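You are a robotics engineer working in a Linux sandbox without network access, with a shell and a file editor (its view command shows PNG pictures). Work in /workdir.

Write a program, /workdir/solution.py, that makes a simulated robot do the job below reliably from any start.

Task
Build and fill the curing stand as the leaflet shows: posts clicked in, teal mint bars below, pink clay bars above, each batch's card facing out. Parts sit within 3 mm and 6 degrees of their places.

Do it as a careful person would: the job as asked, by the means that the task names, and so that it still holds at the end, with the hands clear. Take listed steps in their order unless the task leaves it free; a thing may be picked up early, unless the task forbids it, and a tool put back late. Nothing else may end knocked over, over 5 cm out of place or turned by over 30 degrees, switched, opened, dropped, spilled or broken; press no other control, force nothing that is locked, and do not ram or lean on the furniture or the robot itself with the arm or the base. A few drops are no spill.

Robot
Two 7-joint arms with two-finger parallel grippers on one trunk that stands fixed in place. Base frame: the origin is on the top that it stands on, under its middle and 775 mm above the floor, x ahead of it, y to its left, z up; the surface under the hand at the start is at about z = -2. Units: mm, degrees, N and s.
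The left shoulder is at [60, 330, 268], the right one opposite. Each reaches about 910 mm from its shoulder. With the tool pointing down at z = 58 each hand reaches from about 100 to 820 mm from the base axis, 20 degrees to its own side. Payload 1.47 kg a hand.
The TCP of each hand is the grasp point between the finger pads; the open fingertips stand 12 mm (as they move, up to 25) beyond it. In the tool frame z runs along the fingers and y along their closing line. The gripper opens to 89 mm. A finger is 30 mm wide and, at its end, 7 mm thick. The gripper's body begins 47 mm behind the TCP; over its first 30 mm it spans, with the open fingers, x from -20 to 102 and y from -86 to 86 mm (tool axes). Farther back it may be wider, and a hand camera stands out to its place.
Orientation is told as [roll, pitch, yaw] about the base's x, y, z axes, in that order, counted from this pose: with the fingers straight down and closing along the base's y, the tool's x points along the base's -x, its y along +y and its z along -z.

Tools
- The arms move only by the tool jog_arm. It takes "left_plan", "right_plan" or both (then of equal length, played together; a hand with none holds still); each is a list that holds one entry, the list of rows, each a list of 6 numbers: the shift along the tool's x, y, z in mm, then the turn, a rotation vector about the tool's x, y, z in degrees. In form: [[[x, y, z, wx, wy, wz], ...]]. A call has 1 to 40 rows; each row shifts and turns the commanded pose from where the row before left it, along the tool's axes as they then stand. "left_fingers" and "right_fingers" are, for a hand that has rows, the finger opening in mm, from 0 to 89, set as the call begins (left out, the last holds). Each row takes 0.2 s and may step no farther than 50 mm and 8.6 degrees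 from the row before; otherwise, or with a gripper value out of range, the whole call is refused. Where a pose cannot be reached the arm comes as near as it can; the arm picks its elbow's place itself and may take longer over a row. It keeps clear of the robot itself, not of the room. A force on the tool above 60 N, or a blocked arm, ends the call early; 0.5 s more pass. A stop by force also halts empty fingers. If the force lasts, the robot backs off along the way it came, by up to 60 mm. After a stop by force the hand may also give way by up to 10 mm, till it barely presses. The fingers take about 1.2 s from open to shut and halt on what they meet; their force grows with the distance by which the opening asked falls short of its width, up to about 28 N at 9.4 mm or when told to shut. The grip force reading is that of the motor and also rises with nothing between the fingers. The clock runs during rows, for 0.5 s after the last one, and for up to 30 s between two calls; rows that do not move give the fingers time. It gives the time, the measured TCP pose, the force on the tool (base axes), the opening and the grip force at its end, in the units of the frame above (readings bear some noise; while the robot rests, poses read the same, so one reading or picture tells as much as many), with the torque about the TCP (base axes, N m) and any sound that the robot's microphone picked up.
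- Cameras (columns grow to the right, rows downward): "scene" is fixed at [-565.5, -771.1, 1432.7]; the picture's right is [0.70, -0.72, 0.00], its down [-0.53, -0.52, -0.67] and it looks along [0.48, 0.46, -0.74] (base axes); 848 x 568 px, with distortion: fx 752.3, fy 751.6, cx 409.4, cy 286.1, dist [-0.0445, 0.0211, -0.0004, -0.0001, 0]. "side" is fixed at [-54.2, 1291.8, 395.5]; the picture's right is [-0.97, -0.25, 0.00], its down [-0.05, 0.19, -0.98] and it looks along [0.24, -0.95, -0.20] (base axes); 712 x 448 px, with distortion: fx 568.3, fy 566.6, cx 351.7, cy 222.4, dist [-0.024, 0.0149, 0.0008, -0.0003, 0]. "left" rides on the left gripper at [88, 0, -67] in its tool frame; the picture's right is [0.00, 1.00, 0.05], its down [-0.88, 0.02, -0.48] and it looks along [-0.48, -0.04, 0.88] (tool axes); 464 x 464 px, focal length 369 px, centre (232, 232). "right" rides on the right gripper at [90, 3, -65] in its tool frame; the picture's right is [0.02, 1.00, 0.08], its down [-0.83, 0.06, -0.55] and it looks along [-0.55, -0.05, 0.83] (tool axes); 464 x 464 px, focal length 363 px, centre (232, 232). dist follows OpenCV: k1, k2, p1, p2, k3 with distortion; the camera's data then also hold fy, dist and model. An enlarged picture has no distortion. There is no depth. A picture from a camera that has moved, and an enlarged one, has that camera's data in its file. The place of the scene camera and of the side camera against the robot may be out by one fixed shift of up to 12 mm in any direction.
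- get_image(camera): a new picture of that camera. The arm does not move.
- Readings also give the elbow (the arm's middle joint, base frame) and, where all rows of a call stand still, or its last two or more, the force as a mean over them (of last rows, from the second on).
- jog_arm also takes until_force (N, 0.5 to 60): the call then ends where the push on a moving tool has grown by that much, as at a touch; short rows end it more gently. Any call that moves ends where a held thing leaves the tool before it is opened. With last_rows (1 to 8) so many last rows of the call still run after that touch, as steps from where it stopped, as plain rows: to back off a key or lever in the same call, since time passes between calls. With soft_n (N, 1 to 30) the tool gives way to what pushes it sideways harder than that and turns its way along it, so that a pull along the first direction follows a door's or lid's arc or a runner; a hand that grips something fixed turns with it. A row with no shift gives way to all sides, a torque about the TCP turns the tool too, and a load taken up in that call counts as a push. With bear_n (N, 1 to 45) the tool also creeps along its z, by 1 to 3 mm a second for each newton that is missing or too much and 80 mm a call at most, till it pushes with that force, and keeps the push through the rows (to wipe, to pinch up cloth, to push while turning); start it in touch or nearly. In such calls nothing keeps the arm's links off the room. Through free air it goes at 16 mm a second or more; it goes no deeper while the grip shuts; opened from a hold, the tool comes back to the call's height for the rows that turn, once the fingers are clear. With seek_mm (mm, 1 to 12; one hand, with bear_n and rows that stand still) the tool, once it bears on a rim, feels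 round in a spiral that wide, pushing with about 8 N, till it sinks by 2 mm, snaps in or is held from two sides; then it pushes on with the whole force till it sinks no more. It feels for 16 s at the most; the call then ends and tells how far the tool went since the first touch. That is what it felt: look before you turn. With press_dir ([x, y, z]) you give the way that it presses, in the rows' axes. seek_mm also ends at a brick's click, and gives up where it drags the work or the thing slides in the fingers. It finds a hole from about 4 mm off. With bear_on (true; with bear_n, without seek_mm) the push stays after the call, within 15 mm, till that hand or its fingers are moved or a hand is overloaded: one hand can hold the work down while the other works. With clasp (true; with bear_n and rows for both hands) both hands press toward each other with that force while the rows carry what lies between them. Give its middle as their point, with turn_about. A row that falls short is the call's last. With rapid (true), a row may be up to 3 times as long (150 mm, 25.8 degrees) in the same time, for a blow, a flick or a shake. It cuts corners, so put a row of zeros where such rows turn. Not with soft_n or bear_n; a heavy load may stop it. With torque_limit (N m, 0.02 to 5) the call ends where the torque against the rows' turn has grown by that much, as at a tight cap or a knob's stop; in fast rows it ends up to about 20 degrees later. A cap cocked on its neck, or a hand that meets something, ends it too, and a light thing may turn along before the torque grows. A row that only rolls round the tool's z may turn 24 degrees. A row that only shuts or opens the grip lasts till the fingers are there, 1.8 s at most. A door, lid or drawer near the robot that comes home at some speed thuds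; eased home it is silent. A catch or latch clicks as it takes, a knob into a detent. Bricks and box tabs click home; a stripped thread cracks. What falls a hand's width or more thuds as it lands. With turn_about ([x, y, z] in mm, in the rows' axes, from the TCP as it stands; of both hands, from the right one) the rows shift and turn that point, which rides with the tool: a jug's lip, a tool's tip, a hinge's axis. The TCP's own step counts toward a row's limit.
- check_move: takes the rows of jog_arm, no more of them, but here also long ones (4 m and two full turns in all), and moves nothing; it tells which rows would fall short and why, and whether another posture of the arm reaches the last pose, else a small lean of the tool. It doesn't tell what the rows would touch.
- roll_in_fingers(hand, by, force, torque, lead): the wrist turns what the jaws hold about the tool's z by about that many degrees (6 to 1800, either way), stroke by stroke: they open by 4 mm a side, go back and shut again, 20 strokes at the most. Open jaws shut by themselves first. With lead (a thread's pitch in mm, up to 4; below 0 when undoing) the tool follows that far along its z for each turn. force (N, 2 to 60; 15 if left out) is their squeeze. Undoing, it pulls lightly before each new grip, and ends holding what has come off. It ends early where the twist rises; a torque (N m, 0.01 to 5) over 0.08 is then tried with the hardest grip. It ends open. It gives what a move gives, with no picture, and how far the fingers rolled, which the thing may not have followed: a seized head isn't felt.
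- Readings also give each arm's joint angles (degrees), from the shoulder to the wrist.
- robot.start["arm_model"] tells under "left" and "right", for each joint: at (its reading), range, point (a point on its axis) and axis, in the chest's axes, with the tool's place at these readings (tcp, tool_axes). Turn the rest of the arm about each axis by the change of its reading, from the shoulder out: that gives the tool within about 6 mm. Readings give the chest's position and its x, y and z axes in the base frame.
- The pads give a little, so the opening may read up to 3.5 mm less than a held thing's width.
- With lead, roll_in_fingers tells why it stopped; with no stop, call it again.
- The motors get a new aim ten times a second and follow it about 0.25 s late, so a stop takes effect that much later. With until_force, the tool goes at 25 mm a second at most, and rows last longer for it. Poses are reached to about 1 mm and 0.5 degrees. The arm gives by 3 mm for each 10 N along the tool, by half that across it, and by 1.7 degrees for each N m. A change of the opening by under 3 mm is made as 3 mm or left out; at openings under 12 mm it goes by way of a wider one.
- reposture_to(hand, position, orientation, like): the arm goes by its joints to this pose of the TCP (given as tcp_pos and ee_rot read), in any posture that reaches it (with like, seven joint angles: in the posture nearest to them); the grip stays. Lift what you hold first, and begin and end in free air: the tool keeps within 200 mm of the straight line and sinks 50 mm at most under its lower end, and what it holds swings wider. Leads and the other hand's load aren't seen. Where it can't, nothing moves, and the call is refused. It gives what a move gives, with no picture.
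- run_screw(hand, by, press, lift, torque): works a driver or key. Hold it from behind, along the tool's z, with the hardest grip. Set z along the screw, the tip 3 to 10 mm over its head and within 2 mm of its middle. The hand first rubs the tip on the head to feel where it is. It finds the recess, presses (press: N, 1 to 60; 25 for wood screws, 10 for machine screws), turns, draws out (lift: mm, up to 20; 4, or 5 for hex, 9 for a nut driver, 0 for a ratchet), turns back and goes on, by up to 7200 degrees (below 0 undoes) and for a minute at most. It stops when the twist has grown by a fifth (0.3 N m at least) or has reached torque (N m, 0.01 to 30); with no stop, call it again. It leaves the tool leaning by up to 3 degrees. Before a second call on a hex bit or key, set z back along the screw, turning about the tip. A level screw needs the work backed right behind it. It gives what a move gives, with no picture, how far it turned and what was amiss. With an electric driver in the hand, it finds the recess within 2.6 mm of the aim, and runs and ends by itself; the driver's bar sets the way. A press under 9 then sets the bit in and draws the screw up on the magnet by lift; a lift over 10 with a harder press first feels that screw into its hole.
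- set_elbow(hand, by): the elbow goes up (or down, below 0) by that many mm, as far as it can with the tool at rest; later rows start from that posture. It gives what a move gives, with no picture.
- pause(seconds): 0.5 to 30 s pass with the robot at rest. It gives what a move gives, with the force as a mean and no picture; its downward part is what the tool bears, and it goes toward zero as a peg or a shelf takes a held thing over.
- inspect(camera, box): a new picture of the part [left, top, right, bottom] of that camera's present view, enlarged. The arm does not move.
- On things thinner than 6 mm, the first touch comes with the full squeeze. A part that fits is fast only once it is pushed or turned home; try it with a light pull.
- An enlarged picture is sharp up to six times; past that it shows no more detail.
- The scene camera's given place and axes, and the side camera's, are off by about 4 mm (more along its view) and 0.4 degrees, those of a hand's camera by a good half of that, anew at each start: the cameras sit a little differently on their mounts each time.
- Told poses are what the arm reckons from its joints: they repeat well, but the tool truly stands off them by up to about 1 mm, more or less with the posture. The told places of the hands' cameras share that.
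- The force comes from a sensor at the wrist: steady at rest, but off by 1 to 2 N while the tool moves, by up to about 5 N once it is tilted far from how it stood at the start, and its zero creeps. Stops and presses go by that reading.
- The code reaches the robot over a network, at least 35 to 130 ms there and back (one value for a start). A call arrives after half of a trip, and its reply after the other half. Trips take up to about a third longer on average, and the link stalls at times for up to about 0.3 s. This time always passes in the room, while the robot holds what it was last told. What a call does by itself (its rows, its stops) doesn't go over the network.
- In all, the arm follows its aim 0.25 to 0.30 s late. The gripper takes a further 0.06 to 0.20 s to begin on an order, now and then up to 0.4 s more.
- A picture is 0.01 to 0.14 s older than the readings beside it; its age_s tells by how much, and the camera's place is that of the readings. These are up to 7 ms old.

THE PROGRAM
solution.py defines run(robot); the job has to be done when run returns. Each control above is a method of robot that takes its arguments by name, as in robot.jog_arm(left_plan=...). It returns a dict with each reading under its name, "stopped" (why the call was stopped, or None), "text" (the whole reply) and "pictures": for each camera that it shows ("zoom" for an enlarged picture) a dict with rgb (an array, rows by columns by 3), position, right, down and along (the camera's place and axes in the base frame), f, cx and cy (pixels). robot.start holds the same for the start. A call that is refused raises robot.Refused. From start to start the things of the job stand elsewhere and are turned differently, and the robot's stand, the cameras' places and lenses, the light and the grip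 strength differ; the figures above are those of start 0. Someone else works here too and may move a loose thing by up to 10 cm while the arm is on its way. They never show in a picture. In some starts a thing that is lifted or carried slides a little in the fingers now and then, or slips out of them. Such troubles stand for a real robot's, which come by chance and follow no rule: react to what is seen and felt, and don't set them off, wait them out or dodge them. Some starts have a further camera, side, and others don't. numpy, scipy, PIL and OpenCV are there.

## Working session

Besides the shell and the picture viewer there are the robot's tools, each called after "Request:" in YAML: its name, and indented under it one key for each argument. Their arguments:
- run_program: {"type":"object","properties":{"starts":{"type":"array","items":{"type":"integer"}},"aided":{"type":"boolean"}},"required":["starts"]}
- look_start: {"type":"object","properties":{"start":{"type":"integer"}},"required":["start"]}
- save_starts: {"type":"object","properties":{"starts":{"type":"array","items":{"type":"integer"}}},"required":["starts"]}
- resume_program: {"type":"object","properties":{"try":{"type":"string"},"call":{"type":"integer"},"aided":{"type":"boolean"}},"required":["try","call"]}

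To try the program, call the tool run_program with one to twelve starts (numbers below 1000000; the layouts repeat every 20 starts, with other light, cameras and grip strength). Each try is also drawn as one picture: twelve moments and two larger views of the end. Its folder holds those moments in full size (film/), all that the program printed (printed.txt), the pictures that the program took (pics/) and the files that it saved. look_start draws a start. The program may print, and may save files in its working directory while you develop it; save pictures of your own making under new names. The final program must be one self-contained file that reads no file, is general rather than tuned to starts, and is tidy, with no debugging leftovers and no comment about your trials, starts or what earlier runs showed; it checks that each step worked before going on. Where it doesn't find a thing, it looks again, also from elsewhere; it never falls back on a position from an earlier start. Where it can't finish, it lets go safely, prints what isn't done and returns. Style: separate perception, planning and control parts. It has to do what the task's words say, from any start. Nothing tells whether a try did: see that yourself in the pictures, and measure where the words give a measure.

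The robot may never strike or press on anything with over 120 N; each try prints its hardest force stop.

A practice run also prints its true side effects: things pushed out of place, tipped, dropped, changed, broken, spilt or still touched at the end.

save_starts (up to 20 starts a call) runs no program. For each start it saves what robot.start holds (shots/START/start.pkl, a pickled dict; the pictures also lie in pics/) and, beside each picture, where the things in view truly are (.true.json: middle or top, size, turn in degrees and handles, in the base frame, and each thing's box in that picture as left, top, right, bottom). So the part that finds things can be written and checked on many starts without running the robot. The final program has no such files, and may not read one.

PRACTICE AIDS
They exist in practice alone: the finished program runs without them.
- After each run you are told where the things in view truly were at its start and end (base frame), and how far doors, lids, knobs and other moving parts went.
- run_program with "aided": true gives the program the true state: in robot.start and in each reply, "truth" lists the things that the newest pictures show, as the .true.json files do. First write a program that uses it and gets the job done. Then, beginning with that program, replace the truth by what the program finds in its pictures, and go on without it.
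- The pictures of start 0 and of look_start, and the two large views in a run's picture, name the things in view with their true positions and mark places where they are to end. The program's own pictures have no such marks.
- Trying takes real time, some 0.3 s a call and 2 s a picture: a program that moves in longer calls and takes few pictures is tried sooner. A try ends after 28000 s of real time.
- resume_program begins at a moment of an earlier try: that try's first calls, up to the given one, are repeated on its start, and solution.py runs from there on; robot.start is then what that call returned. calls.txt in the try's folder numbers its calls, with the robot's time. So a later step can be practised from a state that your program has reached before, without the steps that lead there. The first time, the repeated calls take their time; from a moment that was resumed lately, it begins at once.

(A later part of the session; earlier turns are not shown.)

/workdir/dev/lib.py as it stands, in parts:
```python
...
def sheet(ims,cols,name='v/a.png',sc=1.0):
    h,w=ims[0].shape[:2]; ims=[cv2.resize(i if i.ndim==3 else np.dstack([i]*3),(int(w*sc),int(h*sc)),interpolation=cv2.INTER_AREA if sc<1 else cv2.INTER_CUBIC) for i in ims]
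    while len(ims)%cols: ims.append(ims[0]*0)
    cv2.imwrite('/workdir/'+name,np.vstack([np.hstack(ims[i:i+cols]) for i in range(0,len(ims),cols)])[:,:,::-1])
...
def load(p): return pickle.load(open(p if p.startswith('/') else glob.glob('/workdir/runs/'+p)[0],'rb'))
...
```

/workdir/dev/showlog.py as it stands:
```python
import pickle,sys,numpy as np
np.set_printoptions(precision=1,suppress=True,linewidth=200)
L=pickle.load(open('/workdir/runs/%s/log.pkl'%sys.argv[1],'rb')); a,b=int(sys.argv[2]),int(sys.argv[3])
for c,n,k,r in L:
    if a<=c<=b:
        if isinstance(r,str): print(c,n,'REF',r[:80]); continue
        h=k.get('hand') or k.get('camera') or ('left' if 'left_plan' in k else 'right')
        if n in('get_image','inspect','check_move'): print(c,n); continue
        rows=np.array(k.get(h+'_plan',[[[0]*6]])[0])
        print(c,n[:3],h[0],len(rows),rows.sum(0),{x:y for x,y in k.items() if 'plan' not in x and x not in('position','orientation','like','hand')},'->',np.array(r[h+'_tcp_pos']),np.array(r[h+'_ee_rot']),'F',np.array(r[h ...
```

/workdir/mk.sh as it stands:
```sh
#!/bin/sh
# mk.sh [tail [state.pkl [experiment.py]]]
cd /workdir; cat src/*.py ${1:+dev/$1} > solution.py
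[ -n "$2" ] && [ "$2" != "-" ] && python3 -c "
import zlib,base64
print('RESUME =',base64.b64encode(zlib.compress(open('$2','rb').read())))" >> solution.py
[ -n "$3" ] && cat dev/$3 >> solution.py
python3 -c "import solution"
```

Request:
resume_program:
  try: "043_start214"
  call: 249
  aided: true

```text
start 214: the program ran to its end; ended at 672 s after 135 calls; force stops 0; side effects: none; picture: runs/047_start214/film.png
truly, at the start (base frame, mm): upper shelf middle [219.0, 188.0, 8.0], turned -92.0 degrees; mint soap bar middle [372.0, 359.0, 10.0], turned 141.0 degrees; mint soap bar middle [70.0, -86.0, 25.0], turned -47.0 degrees; mint soap bar middle [99.0, 455.0, 25.0], turned -48.0 degrees; mint soap bar middle [331.0, 415.0, 25.0], turned -57.0 degrees; mint soap bar middle [314.0, 200.0, 25.0], turned 157.0 degrees; mint soap bar middle [393.0, 585.0, 25.0], turned 53.0 degrees; mint card middle [426.0, 511.0, 22.0], turned -91.0 degrees; clay soap bar middle [300.0, -144.0, 25.0], turned -109.0 degrees; clay soap bar middle [340.0, -54.0, 25.0], turned 44.0 degrees; clay soap bar middle [193.0, -107.0, 25.0], turned 98.0 degrees; clay soap bar middle [252.0, 468.0, 25.0], turned -13.0 degrees; clay soap bar middle [538.0, -151.0, 25.0], turned 3.0 degrees; clay soap bar middle [320.0, -292.0, 25.0], turned 34.0 degrees; clay card middle [408.0, -228.0, 22.0], turned -91.0 degrees; shelf post middle [464.0, 364.0, 60.0], turned -91.0 degrees
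truly, at the end (base frame, mm): upper shelf middle [219.0, 188.0, 8.0], turned -92.0 degrees; mint soap bar middle [406.0, 77.0, 50.0], turned 89.0 degrees; mint soap bar middle [408.0, 119.0, 50.0], turned -91.0 degrees; mint soap bar middle [406.0, 32.0, 50.0], turned 89.0 degrees; mint soap bar middle [410.0, 206.0, 50.0], turned -91.0 degrees; mint soap bar middle [411.0, 250.0, 50.0], turned 89.0 degrees; mint soap bar middle [408.0, 163.0, 50.0], turned -91.0 degrees; mint card middle [358.0, 143.0, 36.0], turned -91.0 degrees; clay soap bar middle [300.0, -144.0, 25.0], turned -109.0 degrees; clay soap bar middle [340.0, -54.0, 25.0], turned 44.0 degrees; clay soap bar middle [193.0, -107.0, 25.0], turned 98.0 degrees; clay soap bar middle [252.0, 468.0, 25.0], turned -13.0 degrees; clay soap bar middle [538.0, -151.0, 25.0], turned 3.0 degrees; clay soap bar middle [320.0, -292.0, 25.0], turned 34.0 degrees; clay card middle [408.0, -228.0, 22.0], turned -91.0 degrees; shelf post middle [464.0, 364.0, 60.0], turned -91.0 degrees
```

```bash
cd /workdir && rm -rf src_bak8 && cp -r src src_bak8 && python3 dev/unused.py; ./mk.sh tail_log.py; df -h /workdir | tail -1
```

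```text
local set_down 2493 {'thing'}
local upgrade 2877 {'V'}
local toppled 383 {'pose'}
local pinches 475 {'up'}
local pinches 517 {'up'}
local pinches 580 {'up'}
local edges 616 {'eye'}
local edges 629 {'eye'}
unused wood 861
unused brown 865
local __init__ 1101 {'layer'}
local study_base 2406 {'close'}
unused layer 1110
unused layer 1112
long [(2875, 161), (2879, 144), (2880, 150), (2910, 193), (2911, 143), (2928, 149), (2940, 172), (2963, 267), (2966, 249), (2969, 171), (2970, 154), (2973, 168), (2974, 216), (2978, 159), (2990, 158), (2991, 231), (3006, 160), (3008, 10708)]
3010
['# Geometry', '# Models of the robot and the parts', "# Balls that cover an arm: link, centre in the link's frame, radius.", '# Perception: pictures', '# Perception: fitting shapes to the edges in pictures', '# Perception: searching for things', '# Perception: the scene', '# Until the table has been surveyed, the arms keep out of all space in which something may stand.', '# Planning: free space, postures and routes', '# The robot keeps its own distance between links, so the first 20 mm of that room are doubtful.', '# Planning: how to take a part and how to set it down', '# Planning: drawing a part to where it can be gripped', '# A post rolls sideways under the fingers, and only half as far as they go.', '# Control: arms and cameras', '# Control: putting a held part into its seat', '# Control: the job', '# A post in its socket is checked by touch, when it is pressed home.']
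/dev/vda        252G   15G   67G  18% /
```

Request:
run_program:
  starts: [400,403,404,406,407,408,410,411]

```text
start 400: the program ran to its end; ended at 998 s after 610 calls; force stops 0; side effects: none; picture: runs/048_start400/film.png
truly, at the start (base frame, mm): upper shelf middle [241.0, 34.0, 9.0], turned -95.0 degrees; mint soap bar middle [480.0, -347.0, 27.0], turned -5.0 degrees; mint soap bar middle [282.0, -261.0, 27.0], turned -161.0 degrees; mint soap bar middle [186.0, 389.0, 27.0], turned -25.0 degrees; mint soap bar middle [236.0, -287.0, 27.0], turned 170.0 degrees; mint soap bar middle [66.0, -215.0, 27.0], turned 153.0 degrees; mint soap bar middle [363.0, -201.0, 27.0], turned -158.0 degrees; mint card middle [418.0, 412.0, 24.0], turned -93.0 degrees; clay soap bar middle [204.0, 272.0, 27.0], turned -112.0 degrees; clay soap bar middle [347.0, 281.0, 27.0], turned 88.0 degrees; clay soap bar middle [477.0, 421.0, 27.0], turned 7.0 degrees; clay soap bar middle [552.0, -190.0, 27.0], turned -82.0 degrees; clay soap bar middle [128.0, 204.0, 27.0], turned 163.0 degrees; clay soap bar middle [294.0, 235.0, 27.0], turned -155.0 degrees; clay card middle [381.0, -312.0, 24.0], turned -93.0 degrees; shelf post middle [456.0, 270.0, 64.0], turned -93.0 degrees
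truly, at the end (base frame, mm): upper shelf middle [383.0, 51.0, 126.0], turned -93.0 degrees; mint soap bar middle [385.0, -48.0, 53.0], turned 87.0 degrees; mint soap bar middle [389.0, 30.0, 53.0], turned 87.0 degrees; mint soap bar middle [393.0, 109.0, 53.0], turned -93.0 degrees; mint soap bar middle [391.0, 70.0, 53.0], turned -94.0 degrees; mint soap bar middle [394.0, 149.0, 53.0], turned -93.0 degrees; mint soap bar middle [387.0, -8.0, 53.0], turned -93.0 degrees; mint card middle [344.0, 53.0, 38.0], turned -93.0 degrees; clay soap bar middle [392.0, 71.0, 156.0], turned 87.0 degrees; clay soap bar middle [392.0, 110.0, 156.0], turned -93.0 degrees; clay soap bar middle [394.0, 150.0, 156.0], turned -93.0 degrees; clay soap bar middle [385.0, -49.0, 156.0], turned -93.0 degrees; clay soap bar middle [387.0, -9.0, 156.0], turned 87.0 degrees; clay soap bar middle [390.0, 31.0, 156.0], turned -93.0 degrees; clay card middle [345.0, 53.0, 141.0], turned -93.0 degrees; shelf post middle [423.0, 184.0, 74.0], turned 67.0 degrees

start 403: the program ran to its end; ended at 994 s after 601 calls; force stops 0; side effects: none; picture: runs/048_start403/film.png
truly, at the start (base frame, mm): upper shelf middle [181.0, -232.0, 1.0], turned -80.0 degrees; mint soap bar middle [202.0, -451.0, 18.0], turned 29.0 degrees; mint soap bar middle [313.0, -145.0, 18.0], turned -96.0 degrees; mint soap bar middle [387.0, -590.0, 18.0], turned -156.0 degrees; mint soap bar middle [339.0, -305.0, 18.0], turned 117.0 degrees; mint soap bar middle [491.0, 268.0, 18.0], turned -74.0 degrees; mint soap bar middle [451.0, 44.0, 18.0], turned -77.0 degrees; mint card middle [444.0, 220.0, 15.0], turned -85.0 degrees; clay soap bar middle [386.0, 135.0, 18.0], turned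 27.0 degrees; clay soap bar middle [601.0, -656.0, 18.0], turned 108.0 degrees; clay soap bar middle [331.0, -636.0, 18.0], turned 2.0 degrees; clay soap bar middle [347.0, 1.0, 18.0], turned -49.0 degrees; clay soap bar middle [213.0, 89.0, 18.0], turned 87.0 degrees; clay soap bar middle [305.0, -476.0, 18.0], turned -10.0 degrees; clay card middle [519.0, -571.0, 15.0], turned -85.0 degrees; shelf post middle [503.0, 72.0, 54.0], turned -85.0 degrees
truly, at the end (base frame, mm): upper shelf middle [465.0, -178.0, 114.0], turned -85.0 degrees; mint soap bar middle [482.0, -281.0, 44.0], turned 96.0 degrees; mint soap bar middle [478.0, -239.0, 44.0], turned 95.0 degrees; mint soap bar middle [471.0, -155.0, 44.0], turned -85.0 degrees; mint soap bar middle [475.0, -198.0, 44.0], turned -84.0 degrees; mint soap bar middle [462.0, -72.0, 44.0], turned 95.0 degrees; mint soap bar middle [466.0, -114.0, 44.0], turned -84.0 degrees; mint card middle [424.0, -181.0, 29.0], turned -85.0 degrees; clay soap bar middle [462.0, -73.0, 143.0], turned -84.0 degrees; clay soap bar middle [467.0, -115.0, 143.0], turned 95.0 degrees; clay soap bar middle [471.0, -156.0, 143.0], turned 95.0 degrees; clay soap bar middle [482.0, -282.0, 143.0], turned -85.0 degrees; clay soap bar middle [475.0, -198.0, 143.0], turned 95.0 degrees; clay soap bar middle [478.0, -239.0, 143.0], turned -85.0 degrees; clay card middle [426.0, -182.0, 129.0], turned -85.0 degrees; shelf post middle [457.0, -322.0, 64.0], turned 11.0 degrees

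start 404: the program ran to its end; ended at 883 s after 524 calls; force stops 0; side effects: none; picture: runs/048_start404/film.png
truly, at the start (base frame, mm): upper shelf middle [220.0, 89.0, 9.0], turned -71.0 degrees; mint soap bar middle [302.0, 381.0, 25.0], turned -36.0 degrees; mint soap bar middle [323.0, 490.0, 25.0], turned 91.0 degrees; mint soap bar middle [379.0, 428.0, 25.0], turned 2.0 degrees; mint soap bar middle [441.0, -45.0, 25.0], turned 83.0 degrees; mint soap bar middle [399.0, -335.0, 25.0], turned -58.0 degrees; mint soap bar middle [105.0, -189.0, 25.0], turned -7.0 degrees; mint card middle [439.0, 529.0, 23.0], turned -94.0 degrees; clay soap bar middle [568.0, 582.0, 25.0], turned -87.0 degrees; clay soap bar middle [237.0, 380.0, 25.0], turned -174.0 degrees; clay soap bar middle [243.0, -145.0, 25.0], turned -151.0 degrees; clay soap bar middle [507.0, -162.0, 25.0], turned 167.0 degrees; clay soap bar middle [325.0, -119.0, 25.0], turned 75.0 degrees; clay soap bar middle [547.0, 432.0, 25.0], turned 5.0 degrees; clay card middle [380.0, -226.0, 23.0], turned -94.0 degrees; shelf post middle [469.0, 383.0, 61.0], turned -94.0 degrees
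truly, at the end (base frame, mm): upper shelf middle [394.0, 153.0, 120.0], turned -94.0 degrees; mint soap bar middle [399.0, 133.0, 51.0], turned -94.0 degrees; mint soap bar middle [407.0, 248.0, 51.0], turned -94.0 degrees; mint soap bar middle [402.0, 172.0, 51.0], turned 85.0 degrees; mint soap bar middle [396.0, 95.0, 51.0], turned 86.0 degrees; mint soap bar middle [393.0, 58.0, 51.0], turned -94.0 degrees; mint soap bar middle [405.0, 209.0, 51.0], turned -95.0 degrees; mint card middle [358.0, 155.0, 37.0], turned -95.0 degrees; clay soap bar middle [400.0, 133.0, 149.0], turned -94.0 degrees; clay soap bar middle [397.0, 96.0, 149.0], turned -94.0 degrees; clay soap bar middle [405.0, 209.0, 149.0], turned -94.0 degrees; clay soap bar middle [393.0, 58.0, 149.0], turned -95.0 degrees; clay soap bar middle [403.0, 172.0, 149.0], turned 86.0 degrees; clay soap bar middle [409.0, 248.0, 149.0], turned -94.0 degrees; clay card middle [357.0, 156.0, 134.0], turned -94.0 degrees; shelf post middle [364.0, 25.0, 70.0], turned -75.0 degrees

start 406: the program ran to its end; ended at 929 s after 549 calls; force stops 0; side effects: none; picture: runs/048_start406/film.png
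truly, at the start (base frame, mm): upper shelf middle [196.0, 61.0, 2.0], turned 83.0 degrees; mint soap bar middle [349.0, -247.0, 19.0], turned -113.0 degrees; mint soap bar middle [205.0, 393.0, 19.0], turned -154.0 degrees; mint soap bar middle [333.0, 503.0, 19.0], turned 37.0 degrees; mint soap bar middle [212.0, 322.0, 19.0], turned -62.0 degrees; mint soap bar middle [369.0, 298.0, 19.0], turned -177.0 degrees; mint soap bar middle [88.0, 464.0, 19.0], turned -23.0 degrees; mint card middle [389.0, 454.0, 17.0], turned -90.0 degrees; clay soap bar middle [288.0, 270.0, 19.0], turned -66.0 degrees; clay soap bar middle [277.0, -181.0, 19.0], turned -126.0 degrees; clay soap bar middle [503.0, -254.0, 19.0], turned 103.0 degrees; clay soap bar middle [290.0, -352.0, 19.0], turned 48.0 degrees; clay soap bar middle [153.0, -206.0, 19.0], turned -91.0 degrees; clay soap bar middle [460.0, -355.0, 19.0], turned 36.0 degrees; clay card middle [391.0, -324.0, 17.0], turned -90.0 degrees; shelf post middle [435.0, 306.0, 56.0], turned -90.0 degrees
truly, at the end (base frame, mm): upper shelf middle [373.0, 66.0, 119.0], turned -90.0 degrees; mint soap bar middle [380.0, -34.0, 46.0], turned 90.0 degrees; mint soap bar middle [381.0, 85.0, 46.0], turned -90.0 degrees; mint soap bar middle [380.0, 165.0, 46.0], turned 90.0 degrees; mint soap bar middle [380.0, 6.0, 46.0], turned 90.0 degrees; mint soap bar middle [379.0, 125.0, 46.0], turned -90.0 degrees; mint soap bar middle [381.0, 45.0, 46.0], turned 91.0 degrees; mint card middle [334.0, 65.0, 31.0], turned -90.0 degrees; clay soap bar middle [381.0, 46.0, 149.0], turned 91.0 degrees; clay soap bar middle [381.0, 86.0, 149.0], turned -90.0 degrees; clay soap bar middle [380.0, 5.0, 149.0], turned -90.0 degrees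; clay soap bar middle [380.0, 165.0, 149.0], turned -90.0 degrees; clay soap bar middle [381.0, 126.0, 149.0], turned 90.0 degrees; clay soap bar middle [381.0, -35.0, 149.0], turned 90.0 degrees; clay card middle [336.0, 65.0, 134.0], turned -90.0 degrees; shelf post middle [353.0, -71.0, 67.0], turned 142.0 degrees

start 407: the program ran to its end; ended at 899 s after 533 calls; force stops 0; side effects: none; picture: runs/048_start407/film.png
truly, at the start (base frame, mm): upper shelf middle [214.0, 93.0, 7.0], turned 3.0 degrees; mint soap bar middle [351.0, -109.0, 24.0], turned 98.0 degrees; mint soap bar middle [428.0, 342.0, 24.0], turned -109.0 degrees; mint soap bar middle [300.0, 452.0, 24.0], turned -6.0 degrees; mint soap bar middle [430.0, 438.0, 24.0], turned 34.0 degrees; mint soap bar middle [341.0, -381.0, 24.0], turned -40.0 degrees; mint soap bar middle [400.0, -236.0, 24.0], turned 34.0 degrees; mint card middle [509.0, 473.0, 21.0], turned -89.0 degrees; clay soap bar middle [301.0, -268.0, 24.0], turned -141.0 degrees; clay soap bar middle [305.0, 278.0, 24.0], turned 115.0 degrees; clay soap bar middle [719.0, 372.0, 24.0], turned -113.0 degrees; clay soap bar middle [510.0, -516.0, 24.0], turned -151.0 degrees; clay soap bar middle [604.0, -426.0, 24.0], turned 107.0 degrees; clay soap bar middle [413.0, 279.0, 24.0], turned -150.0 degrees; clay card middle [519.0, -391.0, 21.0], turned -89.0 degrees; shelf post middle [559.0, 309.0, 60.0], turned -89.0 degrees
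truly, at the end (base frame, mm): upper shelf middle [495.0, 41.0, 121.0], turned -90.0 degrees; mint soap bar middle [504.0, -26.0, 50.0], turned -90.0 degrees; mint soap bar middle [502.0, 106.0, 50.0], turned -89.0 degrees; mint soap bar middle [502.0, 62.0, 50.0], turned 91.0 degrees; mint soap bar middle [502.0, 151.0, 50.0], turned -89.0 degrees; mint soap bar middle [504.0, 19.0, 50.0], turned -89.0 degrees; mint soap bar middle [503.0, -69.0, 50.0], turned -89.0 degrees; mint card middle [452.0, 40.0, 35.0], turned -89.0 degrees; clay soap bar middle [502.0, 108.0, 150.0], turned 90.0 degrees; clay soap bar middle [504.0, 64.0, 150.0], turned -90.0 degrees; clay soap bar middle [504.0, 19.0, 150.0], turned -90.0 degrees; clay soap bar middle [503.0, -69.0, 150.0], turned -90.0 degrees; clay soap bar middle [504.0, -24.0, 150.0], turned 91.0 degrees; clay soap bar middle [502.0, 152.0, 150.0], turned 90.0 degrees; clay card middle [454.0, 41.0, 136.0], turned -89.0 degrees; shelf post middle [471.0, 191.0, 70.0], turned -53.0 degrees

start 408: the program ran to its end; ended at 1583 s after 842 calls; force stops 0; side effects: none; picture: runs/048_start408/film.png
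truly, at the start (base frame, mm): upper shelf middle [259.0, 40.0, 1.0], turned 111.0 degrees; mint soap bar middle [236.0, 344.0, 17.0], turned -108.0 degrees; mint soap bar middle [432.0, 517.0, 17.0], turned -177.0 degrees; mint soap bar middle [258.0, -413.0, 17.0], turned 119.0 degrees; mint soap bar middle [498.0, 222.0, 17.0], turned 71.0 degrees; mint soap bar middle [272.0, 259.0, 17.0], turned -50.0 degrees; mint soap bar middle [650.0, 331.0, 17.0], turned -105.0 degrees; mint card middle [456.0, 428.0, 15.0], turned -90.0 degrees; clay soap bar middle [199.0, -285.0, 17.0], turned -3.0 degrees; clay soap bar middle [406.0, -298.0, 17.0], turned 135.0 degrees; clay soap bar middle [310.0, -222.0, 17.0], turned -13.0 degrees; clay soap bar middle [402.0, 369.0, 17.0], turned -145.0 degrees; clay soap bar middle [569.0, -370.0, 17.0], turned -127.0 degrees; clay soap bar middle [440.0, -189.0, 12.0], turned -90.0 degrees; clay card middle [461.0, -393.0, 15.0], turned -90.0 degrees; shelf post middle [502.0, 293.0, 53.0], turned -73.0 degrees
truly, at the end (base frame, mm): upper shelf middle [440.0, 18.0, 114.0], turned -90.0 degrees; mint soap bar middle [450.0, -98.0, 43.0], turned 91.0 degrees; mint soap bar middle [447.0, 132.0, 43.0], turned 90.0 degrees; mint soap bar middle [448.0, -51.0, 43.0], turned 90.0 degrees; mint soap bar middle [448.0, -5.0, 43.0], turned 90.0 degrees; mint soap bar middle [449.0, 41.0, 43.0], turned 90.0 degrees; mint soap bar middle [448.0, 86.0, 43.0], turned -90.0 degrees; mint card middle [399.0, 28.0, 39.0], turned -180.0 degrees; clay soap bar middle [447.0, 87.0, 143.0], turned 91.0 degrees; clay soap bar middle [449.0, -97.0, 143.0], turned 91.0 degrees; clay soap bar middle [449.0, -6.0, 143.0], turned 90.0 degrees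; clay soap bar middle [447.0, 133.0, 143.0], turned 91.0 degrees; clay soap bar middle [449.0, -51.0, 143.0], turned 90.0 degrees; clay soap bar middle [449.0, 42.0, 143.0], turned -90.0 degrees; clay card middle [395.0, 18.0, 128.0], turned -90.0 degrees; shelf post middle [416.0, 174.0, 63.0], turned -152.0 degrees

start 410: the program ran to its end; ended at 937 s after 532 calls; force stops 0; side effects: none; picture: runs/048_start410/film.png
truly, at the start (base frame, mm): upper shelf middle [182.0, -74.0, 10.0], turned -71.0 degrees; mint soap bar middle [529.0, -258.0, 28.0], turned 23.0 degrees; mint soap bar middle [221.0, -307.0, 28.0], turned 84.0 degrees; mint soap bar middle [436.0, -366.0, 28.0], turned 161.0 degrees; mint soap bar middle [378.0, -203.0, 28.0], turned -1.0 degrees; mint soap bar middle [204.0, 317.0, 28.0], turned 76.0 degrees; mint soap bar middle [340.0, 58.0, 28.0], turned -151.0 degrees; mint card middle [467.0, 434.0, 25.0], turned -84.0 degrees; clay soap bar middle [708.0, 373.0, 28.0], turned 29.0 degrees; clay soap bar middle [381.0, -48.0, 28.0], turned 19.0 degrees; clay soap bar middle [552.0, -193.0, 28.0], turned 85.0 degrees; clay soap bar middle [319.0, 251.0, 28.0], turned 25.0 degrees; clay soap bar middle [402.0, 444.0, 28.0], turned -158.0 degrees; clay soap bar middle [42.0, 170.0, 28.0], turned 159.0 degrees; clay card middle [556.0, -420.0, 25.0], turned -84.0 degrees; shelf post middle [535.0, 275.0, 66.0], turned -84.0 degrees
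truly, at the end (base frame, mm): upper shelf middle [492.0, 6.0, 130.0], turned -84.0 degrees; mint soap bar middle [504.0, -18.0, 55.0], turned 96.0 degrees; mint soap bar middle [498.0, 28.0, 55.0], turned -84.0 degrees; mint soap bar middle [512.0, -108.0, 55.0], turned 96.0 degrees; mint soap bar middle [508.0, -62.0, 55.0], turned -84.0 degrees; mint soap bar middle [494.0, 74.0, 55.0], turned -84.0 degrees; mint soap bar middle [489.0, 119.0, 55.0], turned 96.0 degrees; mint card middle [448.0, 1.0, 40.0], turned -84.0 degrees; clay soap bar middle [494.0, 75.0, 160.0], turned 96.0 degrees; clay soap bar middle [499.0, 30.0, 160.0], turned -84.0 degrees; clay soap bar middle [508.0, -61.0, 160.0], turned 96.0 degrees; clay soap bar middle [502.0, -16.0, 160.0], turned -84.0 degrees; clay soap bar middle [489.0, 121.0, 160.0], turned 96.0 degrees; clay soap bar middle [512.0, -108.0, 160.0], turned 96.0 degrees; clay card middle [448.0, 1.0, 145.0], turned -84.0 degrees; shelf post middle [453.0, 157.0, 76.0], turned -154.0 degrees

start 411: the program ran to its end; ended at 1002 s after 604 calls; force stops 0; side effects: none; picture: runs/048_start411/film.png
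truly, at the start (base frame, mm): upper shelf middle [228.0, 114.0, 6.0], turned 57.0 degrees; mint soap bar middle [403.0, 718.0, 25.0], turned 165.0 degrees; mint soap bar middle [419.0, -79.0, 25.0], turned 46.0 degrees; mint soap bar middle [469.0, 394.0, 25.0], turned 107.0 degrees; mint soap bar middle [234.0, -169.0, 25.0], turned -81.0 degrees; mint soap bar middle [326.0, -93.0, 25.0], turned 93.0 degrees; mint soap bar middle [62.0, 511.0, 25.0], turned 12.0 degrees; mint card middle [445.0, 619.0, 22.0], turned -87.0 degrees; clay soap bar middle [631.0, -200.0, 25.0], turned 121.0 degrees; clay soap bar middle [628.0, 703.0, 25.0], turned 41.0 degrees; clay soap bar middle [702.0, 445.0, 25.0], turned -20.0 degrees; clay soap bar middle [322.0, 530.0, 25.0], turned 168.0 degrees; clay soap bar middle [275.0, -261.0, 25.0], turned -146.0 degrees; clay soap bar middle [651.0, -87.0, 25.0], turned 105.0 degrees; clay card middle [494.0, -241.0, 22.0], turned -87.0 degrees; shelf post middle [485.0, 482.0, 66.0], turned -97.0 degrees
truly, at the end (base frame, mm): upper shelf middle [452.0, 187.0, 135.0], turned -87.0 degrees; mint soap bar middle [454.0, 301.0, 54.0], turned -87.0 degrees; mint soap bar middle [463.0, 122.0, 54.0], turned -86.0 degrees; mint soap bar middle [459.0, 210.0, 54.0], turned 94.0 degrees; mint soap bar middle [456.0, 255.0, 54.0], turned 94.0 degrees; mint soap bar middle [466.0, 76.0, 54.0], turned -86.0 degrees; mint soap bar middle [462.0, 165.0, 54.0], turned 93.0 degrees; mint card middle [408.0, 186.0, 38.0], turned -87.0 degrees; clay soap bar middle [466.0, 75.0, 167.0], turned -87.0 degrees; clay soap bar middle [459.0, 209.0, 167.0], turned 93.0 degrees; clay soap bar middle [463.0, 120.0, 167.0], turned 94.0 degrees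; clay soap bar middle [453.0, 299.0, 167.0], turned -87.0 degrees; clay soap bar middle [456.0, 254.0, 167.0], turned -87.0 degrees; clay soap bar middle [462.0, 165.0, 167.0], turned 94.0 degrees; clay card middle [410.0, 185.0, 151.0], turned -87.0 degrees; shelf post middle [481.0, 343.0, 77.0], turned -84.0 degrees
```

```bash
cd /workdir && python3 dev/sum.py 048 | cut -c1-170
```

```text
== 048_start400
TAKE mint bar right [ 236. -287. 27.] w63 slant 20 cost 5.6 call 129
 !! jog_arm 138 stopped in row 7 (right hand): the held thing left the tool []
 TROUBLE 139 the mint bar slipped out of the fingers
TAKE post left [455. 271. 106.] w14 slant 0 cost 0.1 call 275
 seat True [ 1.6 -1.5 -3.6 -1.3 -0.4 0. ] F [0.1 0.1 1. ]
TAKE clay bar left [293. 236. 27.] w22 slant 0 cost 3.9 call 485
 fit74 put clay bar 1 0.91 [ -0.1 -0.1 -10.4 1.9 0.3 -0. ]
The stand is built and filled.
END t 998.4 real 1262 cpu 82 ['273736']
== 048_start403
TAKE post right [ 556. -481. 94.] w15 slant 0 cost 0.5 call 296
 seat True [ 0.5 -1.4 -3.1 -0.3 -1.7 -0.1] F [0.1 0. 0.7]
TAKE clay bar left [386. 135. 18.] w67 slant 0 cost 0.6 call 417
 fit64 leave clay bar 1 0.47 [ 0.3 -0.2 -0.1 -0. 0. 0.8]
 searched 4 [462.4 -73.3 30.6] False missing {'clay bar': 1}
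The stand is built and filled.
END t 994.0 real 1254 cpu 84 ['277516']
== 048_start404
TAKE clay bar left [547. 433. 28.] w22 slant 0 cost 0.3 call 335
 !! jog_arm 344 stopped in row 7 (left hand): the held thing left the tool []
 TROUBLE 345 the clay bar slipped out of the fingers
The stand is built and filled.
END t 882.7 real 1161 cpu 94 ['271724']
== 048_start406
TAKE mint bar left [369. 298. 19.] w63 slant 10 cost 4.5 call 137
 !! jog_arm 148 stopped in row 4 (left hand): the held thing left the tool []
 TROUBLE 149 the mint bar slipped out of the fingers
 searched 4 [379.8 122.2 31.3] False missing {'mint bar': 1}
TAKE upper shelf right [189. 62. -9.] w22 slant 0 cost 1.7 call 350
 fit56 put upper shelf 1 0.77 [ 0.3 0.1 -5.7 0.3 -0.2 0.1]
The stand is built and filled.
END t 928.9 real 1201 cpu 81 ['280028']
== 048_start407
The stand is built and filled.
END t 898.8 real 1111 cpu 73 ['293600']
== 048_start408
 searched 19 None False missing {'clay bar': 1}
TAKE mint bar left [649. 331. 17.] w73 slant 0 cost 0.8 call 114
 fit6 put mint bar 1 0.87 [ -0. 0.2 -19. -0. -1.4 0.1]
TAKE mint card left [455. 429. -5.] w2 slant 1 cost 3.7 call 207
 !! jog_arm 223 stopped in row 4 (left hand): the held thing left the tool []
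 TROUBLE 224 the mint card slipped out of the fingers
 searched 4 [396. 17.6 30.3] False missing {'mint card': 1}
DRAW mint card right [351.2 102.7 -7.3] > [351.2 272.7 -8.6] turn 5 slant 0 call 240 t 409.1
 fit34 draw mint card 1 0.96 [ 1.8 0.4 -7.2 -0. -0.2 -0. ]
DRAW mint card left [358.2 272. -8.2] > [291. 523.1 -8.6] turn 0 slant 0 call 251 t 460.3
 fit36 draw mint card 1 0.96 [ 5.5 0.4 -8. 0. -9. 0. ]
DRAW mint card left [299.4 522. -8.2] > [277.8 654.9 -8.6] turn 9 slant 0 call 263 t 509.8
 searched 4 [298.6 655.4 30.3] False missing {'mint card': 1}
 searched 4 [298.6 655.4 30.3] True missing {'mint card': 1}
 searched 10 None False missing {'mint card': 1}
 searched 10 None True missing {'mint card': 1}
 TROUBLE 323 a mint card is nowhere to be seen
TAKE mint card left [269. 624. 10.] w2 slant 3 cost 4.2 call 339
 seat True [ -2.8 1.9 -21.8 0.3 0.4 0.5] F [-0.3 -4.3 1. ]
TAKE post right [ 517. -263. 91.] w17 slant 10 cost 1.5 call 472
 fit72 put post 1 0.69 [ 4.1 -50.2 13.5 34.4 2.4 0.4]
 fit73 put post 1 0.63 [-1.5 12. 23.2 6. -0.3 -0. ]
TAKE clay bar right [ 439. -189. 12.] w73 slant 12 cost 3.7 call 587
 fit108 put clay bar 1 0.58 [-2.9 1. -8.7 -0.2 6. 0.1]
 fit109 put clay bar 1 0.51 [-1.6 -0.2 -0.5 -0. -2.3 0. ]
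 fit112 put clay bar 1 0.51 [-0.3 -0.1 0.1 -0.1 0.1 -0. ]
 fit113 put clay bar 1 0.94 [ 8.4 -0.4 -0.1 0.3 23.5 0. ]
TAKE clay bar left [ 199. -286. 18.] w26 slant 20 cost 7.3 call 729
TAKE clay bar left [248. 16. 3.] w73 slant 20 cost 13.6 call 748
 REFUSED reposture_to 758 it found no way there; nothing moved
The stand is built and filled.
END t 1582.8 real 1982 cpu 262 ['466684']
== 048_start410
The stand is built and filled.
END t 937.1 real 1186 cpu 79 ['298568']
== 048_start411
TAKE mint card left [444. 618. -1.] w2 slant 2 cost 3.7 call 204
 seat False [ -5.5 -4.1 -14.9 -3.6 8.7 -0.2] F [ 0.2 0. -0.1]
The stand is built and filled.
END t 1001.9 real 1254 cpu 71 ['281184']
```

View /workdir/runs/048_start408/film.png

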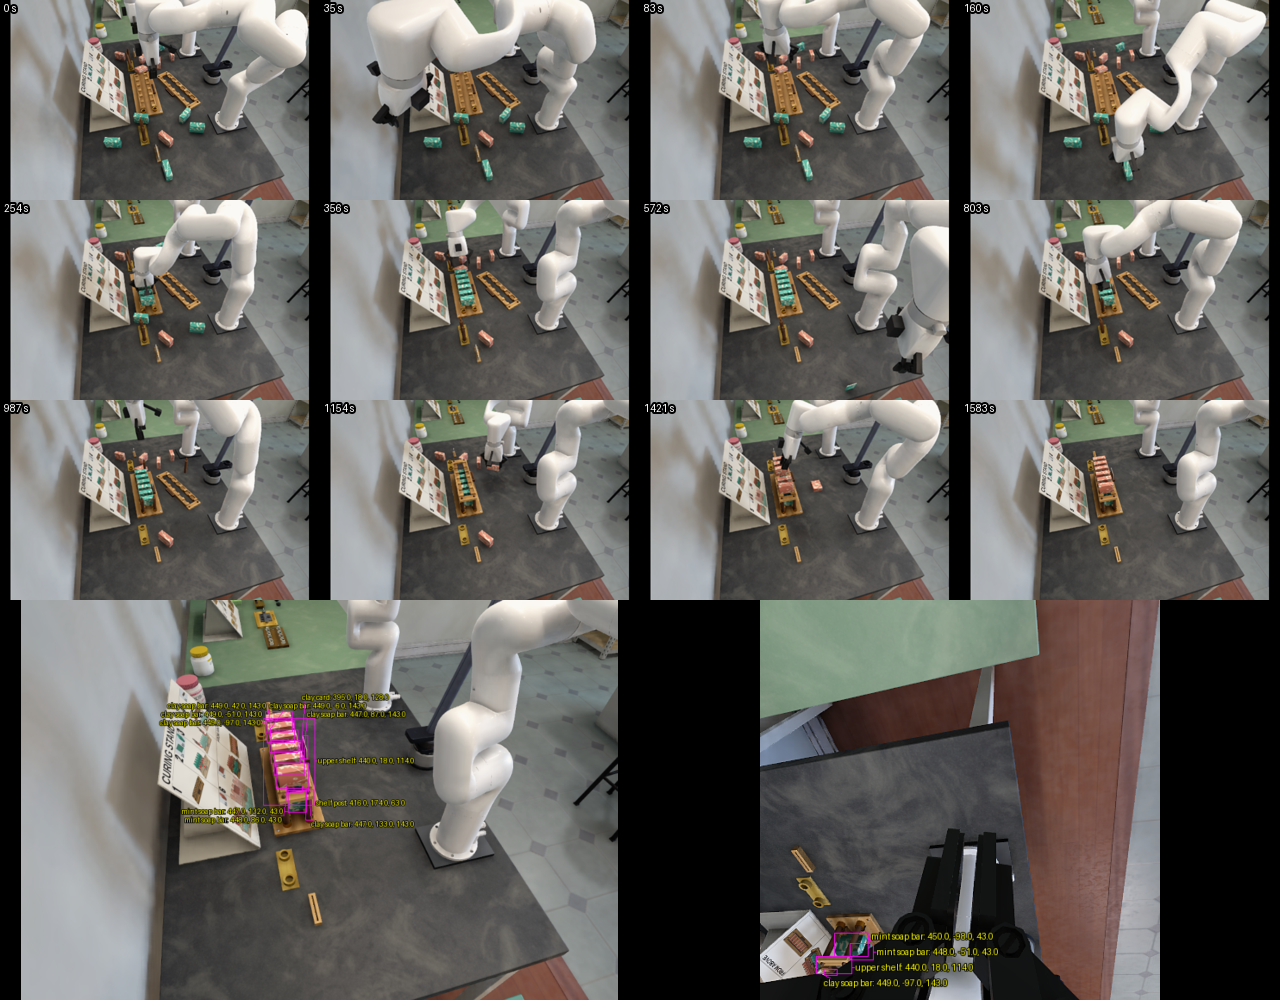

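```bash
cd /workdir && sed -n '/TAKE mint card left \[455/,/TAKE post/p' runs/048_start408/printed.txt | grep -v "update [cpu]\|update mint bar" | cut -c1-170; python3 dev/showlog.py 048_start408 218 226 | cut -c1-200;  python3 dev/showlog.py 048_start408 256 275 | cut -c1-200; cat src/64_fitting.py; ls runs/048_start408 | grep -v pkl | tr '\n' ' ' | cut -c1-900; ls runs/048_start408/pics | wc -l
```

```text
TAKE mint card left [455. 429.  -5.] w2 slant 1 cost 3.7 call 207 t 356.2 real 534
   fit23 approach clay bar 2 0.91 [ 1.1  0.5  0.7 -0.1  0.1  0.5] 
   fit24 approach mint card 2 0.92 [ 0.2  0.3 -0.2  0.7 -0.  -0.1] 
   close mint card 0.88 needed 0.80 
   !! jog_arm 223 stopped in row 4 (left hand): the held thing left the tool; the commanded pose is now the measured one []
   TROUBLE 224 the mint card slipped out of the fingers
Looking again: the mint card slipped out of the fingers.
  saved s032
  searched 4 [396.   17.6  30.3] False missing {'mint card': 1}
  searched 4 [396.   17.6  30.3] True missing {}
DRAW mint card right [351.2 102.7  -7.3] > [351.2 272.7  -8.6] turn 5 slant 0 call 240 t 409.1
   fit33 draw mint card 1 0.96 [ 0.1  0.3  0.4 -0.  -0.1  0. ] 
   touch touch rest [-0.1  0.4 10.4] F [ 0.3 -0.2 -0.1] w 67.2
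   fit34 draw mint card 1 0.96 [ 1.8  0.4 -7.2 -0.  -0.2 -0. ] 
DRAW mint card left [358.2 272.   -8.2] > [291.  523.1  -8.6] turn 0 slant 0 call 251 t 460.3
   fit35 draw mint card 1 0.96 [ 0.2  0.4 -0.3  0.   0.2 -0. ] 
   touch touch rest [ 0.3 -0.5 10.2] F [-0.7  0.2  1.5] w 68.0
   fit36 draw mint card 1 0.96 [ 5.5  0.4 -8.   0.  -9.   0. ] 
DRAW mint card left [299.4 522.   -8.2] > [277.8 654.9  -8.6] turn 9 slant 0 call 263 t 509.8
   fit37 draw mint card 1 0.96 [ 0.1  0.5 -0.2  0.  -0.  -0. ] 
   touch touch rest [ 0.2  0.1 10.2] F [ 0.1 -0.2  0.6] w 67.5
   fit38 draw mint card 1 0.26 [ 0.1  0.  10.4  0.  19.7  0. ] 
  saved s039
  searched 4 [298.6 655.4  30.3] False missing {'mint card': 1}
  searched 4 [298.6 655.4  30.3] True missing {'mint card': 1}
  saved s058
  searched 10 None False missing {'mint card': 1}
  searched 10 None True missing {'mint card': 1}
   TROUBLE 323 a mint card is nowhere to be seen
Looking again: a mint card is nowhere to be seen.
  saved s059
  searched 4 [298.6 655.4  30.3] False missing {'mint card': 1}
  searched 4 [298.6 655.4  30.3] True missing {}
TAKE mint card left [269. 624.  10.] w2 slant 3 cost 4.2 call 339 t 673.8 real 947
   fit60 approach mint card 2 0.57 [-0.6 -0.9  2.1 -0.6  0.3 -2.4] 
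   close mint card 0.69 needed 0.45 
   fit61 put mint card 1 0.73 [-0.5 -0.5 -0.   0.6 -0.1 -0.5] 
   rack [-0.4  0.5 -0.   0.  -0.   0. ] 0.92
   touch seat_card rest [ 0.6 -0.1 26.7] F [-0.3  0.1  1. ] w 1.9
   touch dip rest [ 0.3 -0.5  4.7] F [-0.5 -0.1  1.4] w 1.9
   touch dip rest [ 0.7 -0.6  4.7] F [-0.1 -0.5  1.2] w 1.9
   touch seat_card rest [ 0.8 -2.5  5.6] F [-0.3 -2.6  0.6] w 1.9
   press 1 Fz -0 side 4 True
   seat True [ -2.8   1.9 -21.8   0.3   0.4   0.5] F [-0.3 -4.3  1. ]
   fit62 leave mint card 1 0.72 [-1.3 -0.1 -0.  -2.5  0.1 -1.6] 
TAKE post left [500. 342.  94.] w17 slant 0 cost 0.1 call 385 t 738.5 real 1028
218 get_image
219 jog l 2 [0. 0. 0. 0. 0. 0.] {'left_fingers': 0.0} -> [455.  428.9  46.2] [  0.   -0.1 -89.6] F [ 0.4 -0.3  0.6] w 1.9 
220 jog l 8 [ -0.  -0. -95.   0.   0.   0.] {} -> [454.9 428.9 141.8] [  0.   -0.1 -89.6] F [ 0.6 -0.4  0.2] w 1.9 
221 rep l 1 [0 0 0 0 0 0] {} -> [397.2 243.1 264.1] [  0.   -0.1 -89.7] F [ 0.5 -0.2  0.2] w 1.9 
222 rep l 1 [0 0 0 0 0 0] {} -> [395.6  17.  154.2] [  0.   -0.1 -89.7] F [ 0.5 -0.4  0.3] w 1.9 
223 jog l 4 [ 0.1  0.  40.   0.   0.   0. ] {} -> [396.   17.6 114.9] [ -0.1  -0.1 -89.6] F [ 0.2 -0.5  0.4] w 0.0 stopped in row 4 (left hand): 
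224 jog l 5 [ -0.1  -0.1 -40.    0.    0.    0. ] {} -> [395.6  18.  155.3] [  0.   -0.1 -89.6] F [ 0.4 -0.7  0.4] w 0.0 
225 rep r 1 [0 0 0 0 0 0] {} -> [ -43.7 -716.1  380. ] [ 0.2  0.1 74.8] F [ 0.3  0.1 -0.9] w 80.5 
226 rep l 1 [0 0 0 0 0 0] {} -> [337.  -15.8 365.4] [ 0.  -0.8  1.7] F [ 0.3 -0.5  0.3] w 0.0 
256 rep l 1 [0 0 0 0 0 0] {} -> [357.4 272.8 104.2] [  -0.1   -0.1 -179.9] F [ 0.1 -0.4  0.5] w 88.8 
257 jog l 2 [0. 0. 0. 0. 0. 0.] {'left_fingers': 67.67009466707091} -> [358.4 272.4 105.1] [   0.    -0.2 -179.9] F [-0.2 -0.2  0.2] w 68.0 
258 get_image
259 jog l 7 [ 0. -0. 70.  0.  0. -0.] {} -> [358.7 271.8  34.7] [  -0.1   -0.2 -179.9] F [-0.1 -0.4  0.2] w 68.0 
260 jog l 24 [ 0.  0. 35.  0.  0.  0.] {'until_force': 3} -> [358.5 271.5   9.7] [   0.    -0.2 -179.8] F [-0.7  0.2  1.5] w 68.0 stopped in row 19 (left hand):
261 jog l 38 [ -66.3 -251.4    0.     0.     0.     0. ] {'bear_n': 5, 'until_force': 18} -> [291.2 524.2   9.9] [  -0.1    0.1 -179.6] F [-0.7  0.8  3. ] w 67.5 
262 jog l 8 [  0.2   0.  -95.    0.    0.    0. ] {} -> [291.3 523.3 103.5] [  -0.1    0.2 -179.7] F [ 0.  -0.1  0.3] w 67.5 
263 get_image
264 rep r 1 [0 0 0 0 0 0] {} -> [ -43.6 -716.8  379.9] [ 0.  -0.1 74.8] F [ 0.5 -0.2 -0.5] w 67.2 
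265 rep l 1 [0 0 0 0 0 0] {} -> [299.8 522.4 104.4] [  0.    0.1 171.1] F [-0.1 -0.5  0.3] w 67.5 
266 jog l 2 [0. 0. 0. 0. 0. 0.] {'left_fingers': 67.67009466707091} -> [299.7 522.4 104.4] [  0.    0.1 171.2] F [-0.3 -0.3  0.3] w 67.5 
267 get_image
268 jog l 7 [ 0.  0. 70.  0.  0. -0.] {} -> [299.  521.9  34. ] [  0.    0.1 171.3] F [-0.1 -0.5  0.3] w 67.5 
269 jog l 24 [ 0.  0. 35.  0.  0.  0.] {'until_force': 3} -> [299.6 522.1   9.7] [  0.    0.1 171.2] F [ 0.1 -0.2  0.6] w 67.5 stopped in row 19 (left hand):
270 jog l 23 [ -32.1 -130.6    0.    -0.     0.    -9.1] {'bear_n': 5, 'until_force': 18} -> [277.8 655.3   8.8] [   0.3    0.2 -179.7] F [0.5 0.3 2.4] w 67.5 
271 jog l 8 [  0.3  -0.  -95.    0.    0.    0. ] {} -> [277.9 654.6 103.2] [   0.1    0.2 -179.7] F [ 0.2 -0.2  0.2] w 67.5 
272 get_image
273 rep r 1 [0 0 0 0 0 0] {} -> [ -43.1 -716.8  379.8] [ 0.  -0.1 74.9] F [ 0.9 -0.1 -0.2] w 67.2 
274 rep l 1 [0 0 0 0 0 0] {} -> [306.4 588.2 365.8] [-0.2 -1.  68.9] F [ 0.2 -0.2  0.2] w 67.5 
275 jog l 2 [0. 0. 0. 0. 0. 0.] {'left_fingers': 89.0} -> [306.4 588.3 365.5] [-0.2 -1.  68.9] F [ 0.1 -0.2  0.4] w 88.3 
# ======================================================================================
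# Control: putting a held part into its seat
# ======================================================================================

def height_over(arm, tool):
    return origin(arm.pose)[2] - origin(tool)[2]


def touch_down(arm, tool, depth, foot, within):
    """Lowers the held part until it meets something, and tells how far that is above its seat."""
    above = raised(tool, depth + 6)
    if not arm.slide(above, stride=5, until_force=5)["stopped"]:
        arm.trim(above, foot, within)
        arm.slide(raised(arm.aim, -depth - 11), stride=1.5, until_force=4)
    return height_over(arm, tool)


def press(arm, force, done):
    """Presses straight down, harder and harder, until done or at that force, and lets up again."""
    start = arm.aim
    for _ in range(16):
        if done() or arm.force[2] > force:
            break
        astray = np.clip(origin(arm.pose) - origin(start) - 0.3 * arm.force, -3, 3)
        arm.slide(shift(-astray[0], -astray[1], -3) @ arm.aim, stride=2.5)
    arm.slide(raised(start, height_over(arm, start)), stride=6)


def set_down(arm, thing, held, tool, depth):
    """Lowers a part into its place. Where it catches on the way in, it is pressed lightly."""
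    if 2 < touch_down(arm, tool, depth, [origin(held)], 0.7) < depth - 1.5:
        press(arm, 8, lambda: height_over(arm, tool) < 1.5)
    return abs(height_over(arm, tool)) < 3.5


def seat_post(arm, post, held, tool, depth):
    """Sticks the post into its socket, where it may still have to be pressed home."""
    foot = apply(held, [-Post.LENGTH * post.shape.scale * EZ])
    if depth - 5 < touch_down(arm, tool, depth, foot, 0.8) < depth + 5:
        arm.jog([arm.STILL] * 3, bear_n=8, seek_mm=4, press_dir=(-arm.pose[2, :3]).tolist())
    return height_over(arm, tool) < depth - 6


def dip(arm, above, depth, across):
    """Lowers the held part from above a rim to a depth below it. If it meets the rim, it feels across for the opening."""
    bottom, lowest = raised(arm.aim, -above - depth), depth
    steps = list(np.diff([0.0, -0.8, -1.5, 0.8, 1.5, 2.2, -2.2, -2.9, 2.9, 0.0]))
    while steps:
        touched = arm.slide(raised(arm.aim, bottom[2, 3] - arm.aim[2, 3]), stride=1, until_force=3)["stopped"]
        height = height_over(arm, bottom)
        if not touched or height < 1.5:
            return True
        if height > lowest - 0.7:
            arm.slide(shift(*steps.pop(0) * across) @ arm.aim)
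        lowest = min(lowest, height)
    return False


def edge_up(arm, way, most):
    """Shifts along a way in small steps, by so much at most, until the held part just meets something."""
    before = arm.force
    for _ in range(round(most / 0.6)):
        arm.slide(shift(*0.6 * way) @ arm.aim)
        if (before - arm.force) @ way > 1.5:
            arm.slide(shift(*-0.7 * way) @ arm.aim)
            break


def seat_card(arm, card, held, tool, depth):
    """Feels for the holder's top, dips one corner into the slot, slides it to the slot's end, and swings the rest in.

    Meanwhile the card leans forward, which keeps the rear finger off the bars.
    """
    goal, tilt = tool @ held, 9
    end = min((1, -1), key=lambda side: slant(goal @ turn(y=-tilt * side) @ inverse(held)))
    corner = shift(x=-end * Card.WIDTH / 2 * card.shape.scale[0])

    def swung(pose, **angles):
        return pose @ held @ corner @ turn(**angles) @ inverse(held @ corner)

    def over(height, back):
        return swung(goal @ shift(4 * end, back, depth + height) @ turn(x=3.5) @ inverse(held), y=-tilt * end)

    arm.slide(over(20, -3), stride=8, swing=3, until_force=4)
    if not arm.slide(over(-6, -3), stride=1.5, until_force=3)["stopped"]:
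        return False
    rim = height_over(arm, over(0, -3))
    arm.jog(arm.rows_through([over(rim + 2, -3), over(rim + 2, 0)], 2), until_force=8)
    if not dip(arm, 2, 5, goal[:3, 1]):
        return False
    edge_up(arm, -end * goal[:3, 0], 9)
    arm.slide(swung(arm.aim, y=tilt * end), stride=1.5, swing=1.5)
    arm.slide(raised(arm.aim, -depth), stride=1.5, until_force=5)
    press(arm, 5, lambda: height_over(arm, tool) < rim + 1.5)
    arm.slide(swung(arm.aim, x=-3.5), swing=1)
    return height_over(arm, tool) < rim + 3.5


SEATING = {Bar: set_down, Post: seat_post, Shelf: set_down, Card: seat_card}


calls.txt f001.jpg f002.jpg f003.jpg f004.jpg f005.jpg f006.jpg f007.jpg f008.jpg f009.jpg f010.jpg f011.jpg f012.jpg f013.jpg f014.jpg f015.jpg f016.jpg f017.jpg f018.jpg f019.jpg f020.jpg f021.jpg f022.jpg f033.jpg f034.jpg f035.jpg f036.jpg f037.jpg f038.jpg f061.jpg f062.jpg f063.jpg f064.jpg f065.jpg f066.jpg f067.jpg f068.jpg f069.jpg f070.jpg f071.jpg f072.jpg f073.jpg f074.jpg f075.jpg f076.jpg f089.jpg f090.jpg f104.jpg f105.jpg f106.jpg f107.jpg f108.jpg f109.jpg f110.jpg f111.jpg f112.jpg f113.jpg f114.jpg f115.jpg f118.jpg f119.jpg f120.jpg f121.jpg f122.jpg f123.jpg f124.jpg f125.jpg f126.jpg f127.jpg f128.jpg f129.jpg f130.jpg f131.jpg f132.jpg f133.jpg f134.jpg f135.jpg f136.jpg f137.jpg f138.jpg f139.jpg f141.jpg f142.jpg film film.png pics printed.txt solution.py 
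382
```

```bash
cd /workdir && cat > /tmp/t.py <<'E'
exec(open('/workdir/dev/lib.py').read())
ims=[cv2.imread('runs/048_start408/f%03d.jpg'%i)[:,:,::-1] for i in (36,37,38,61,62)]
S,V,a=load('048_start408/s039.pkl'); ims+=[v.rgb for v in V[:1]]
sheet(ims,3)
E
python3 /tmp/t.py
```

```text
(no output)
```

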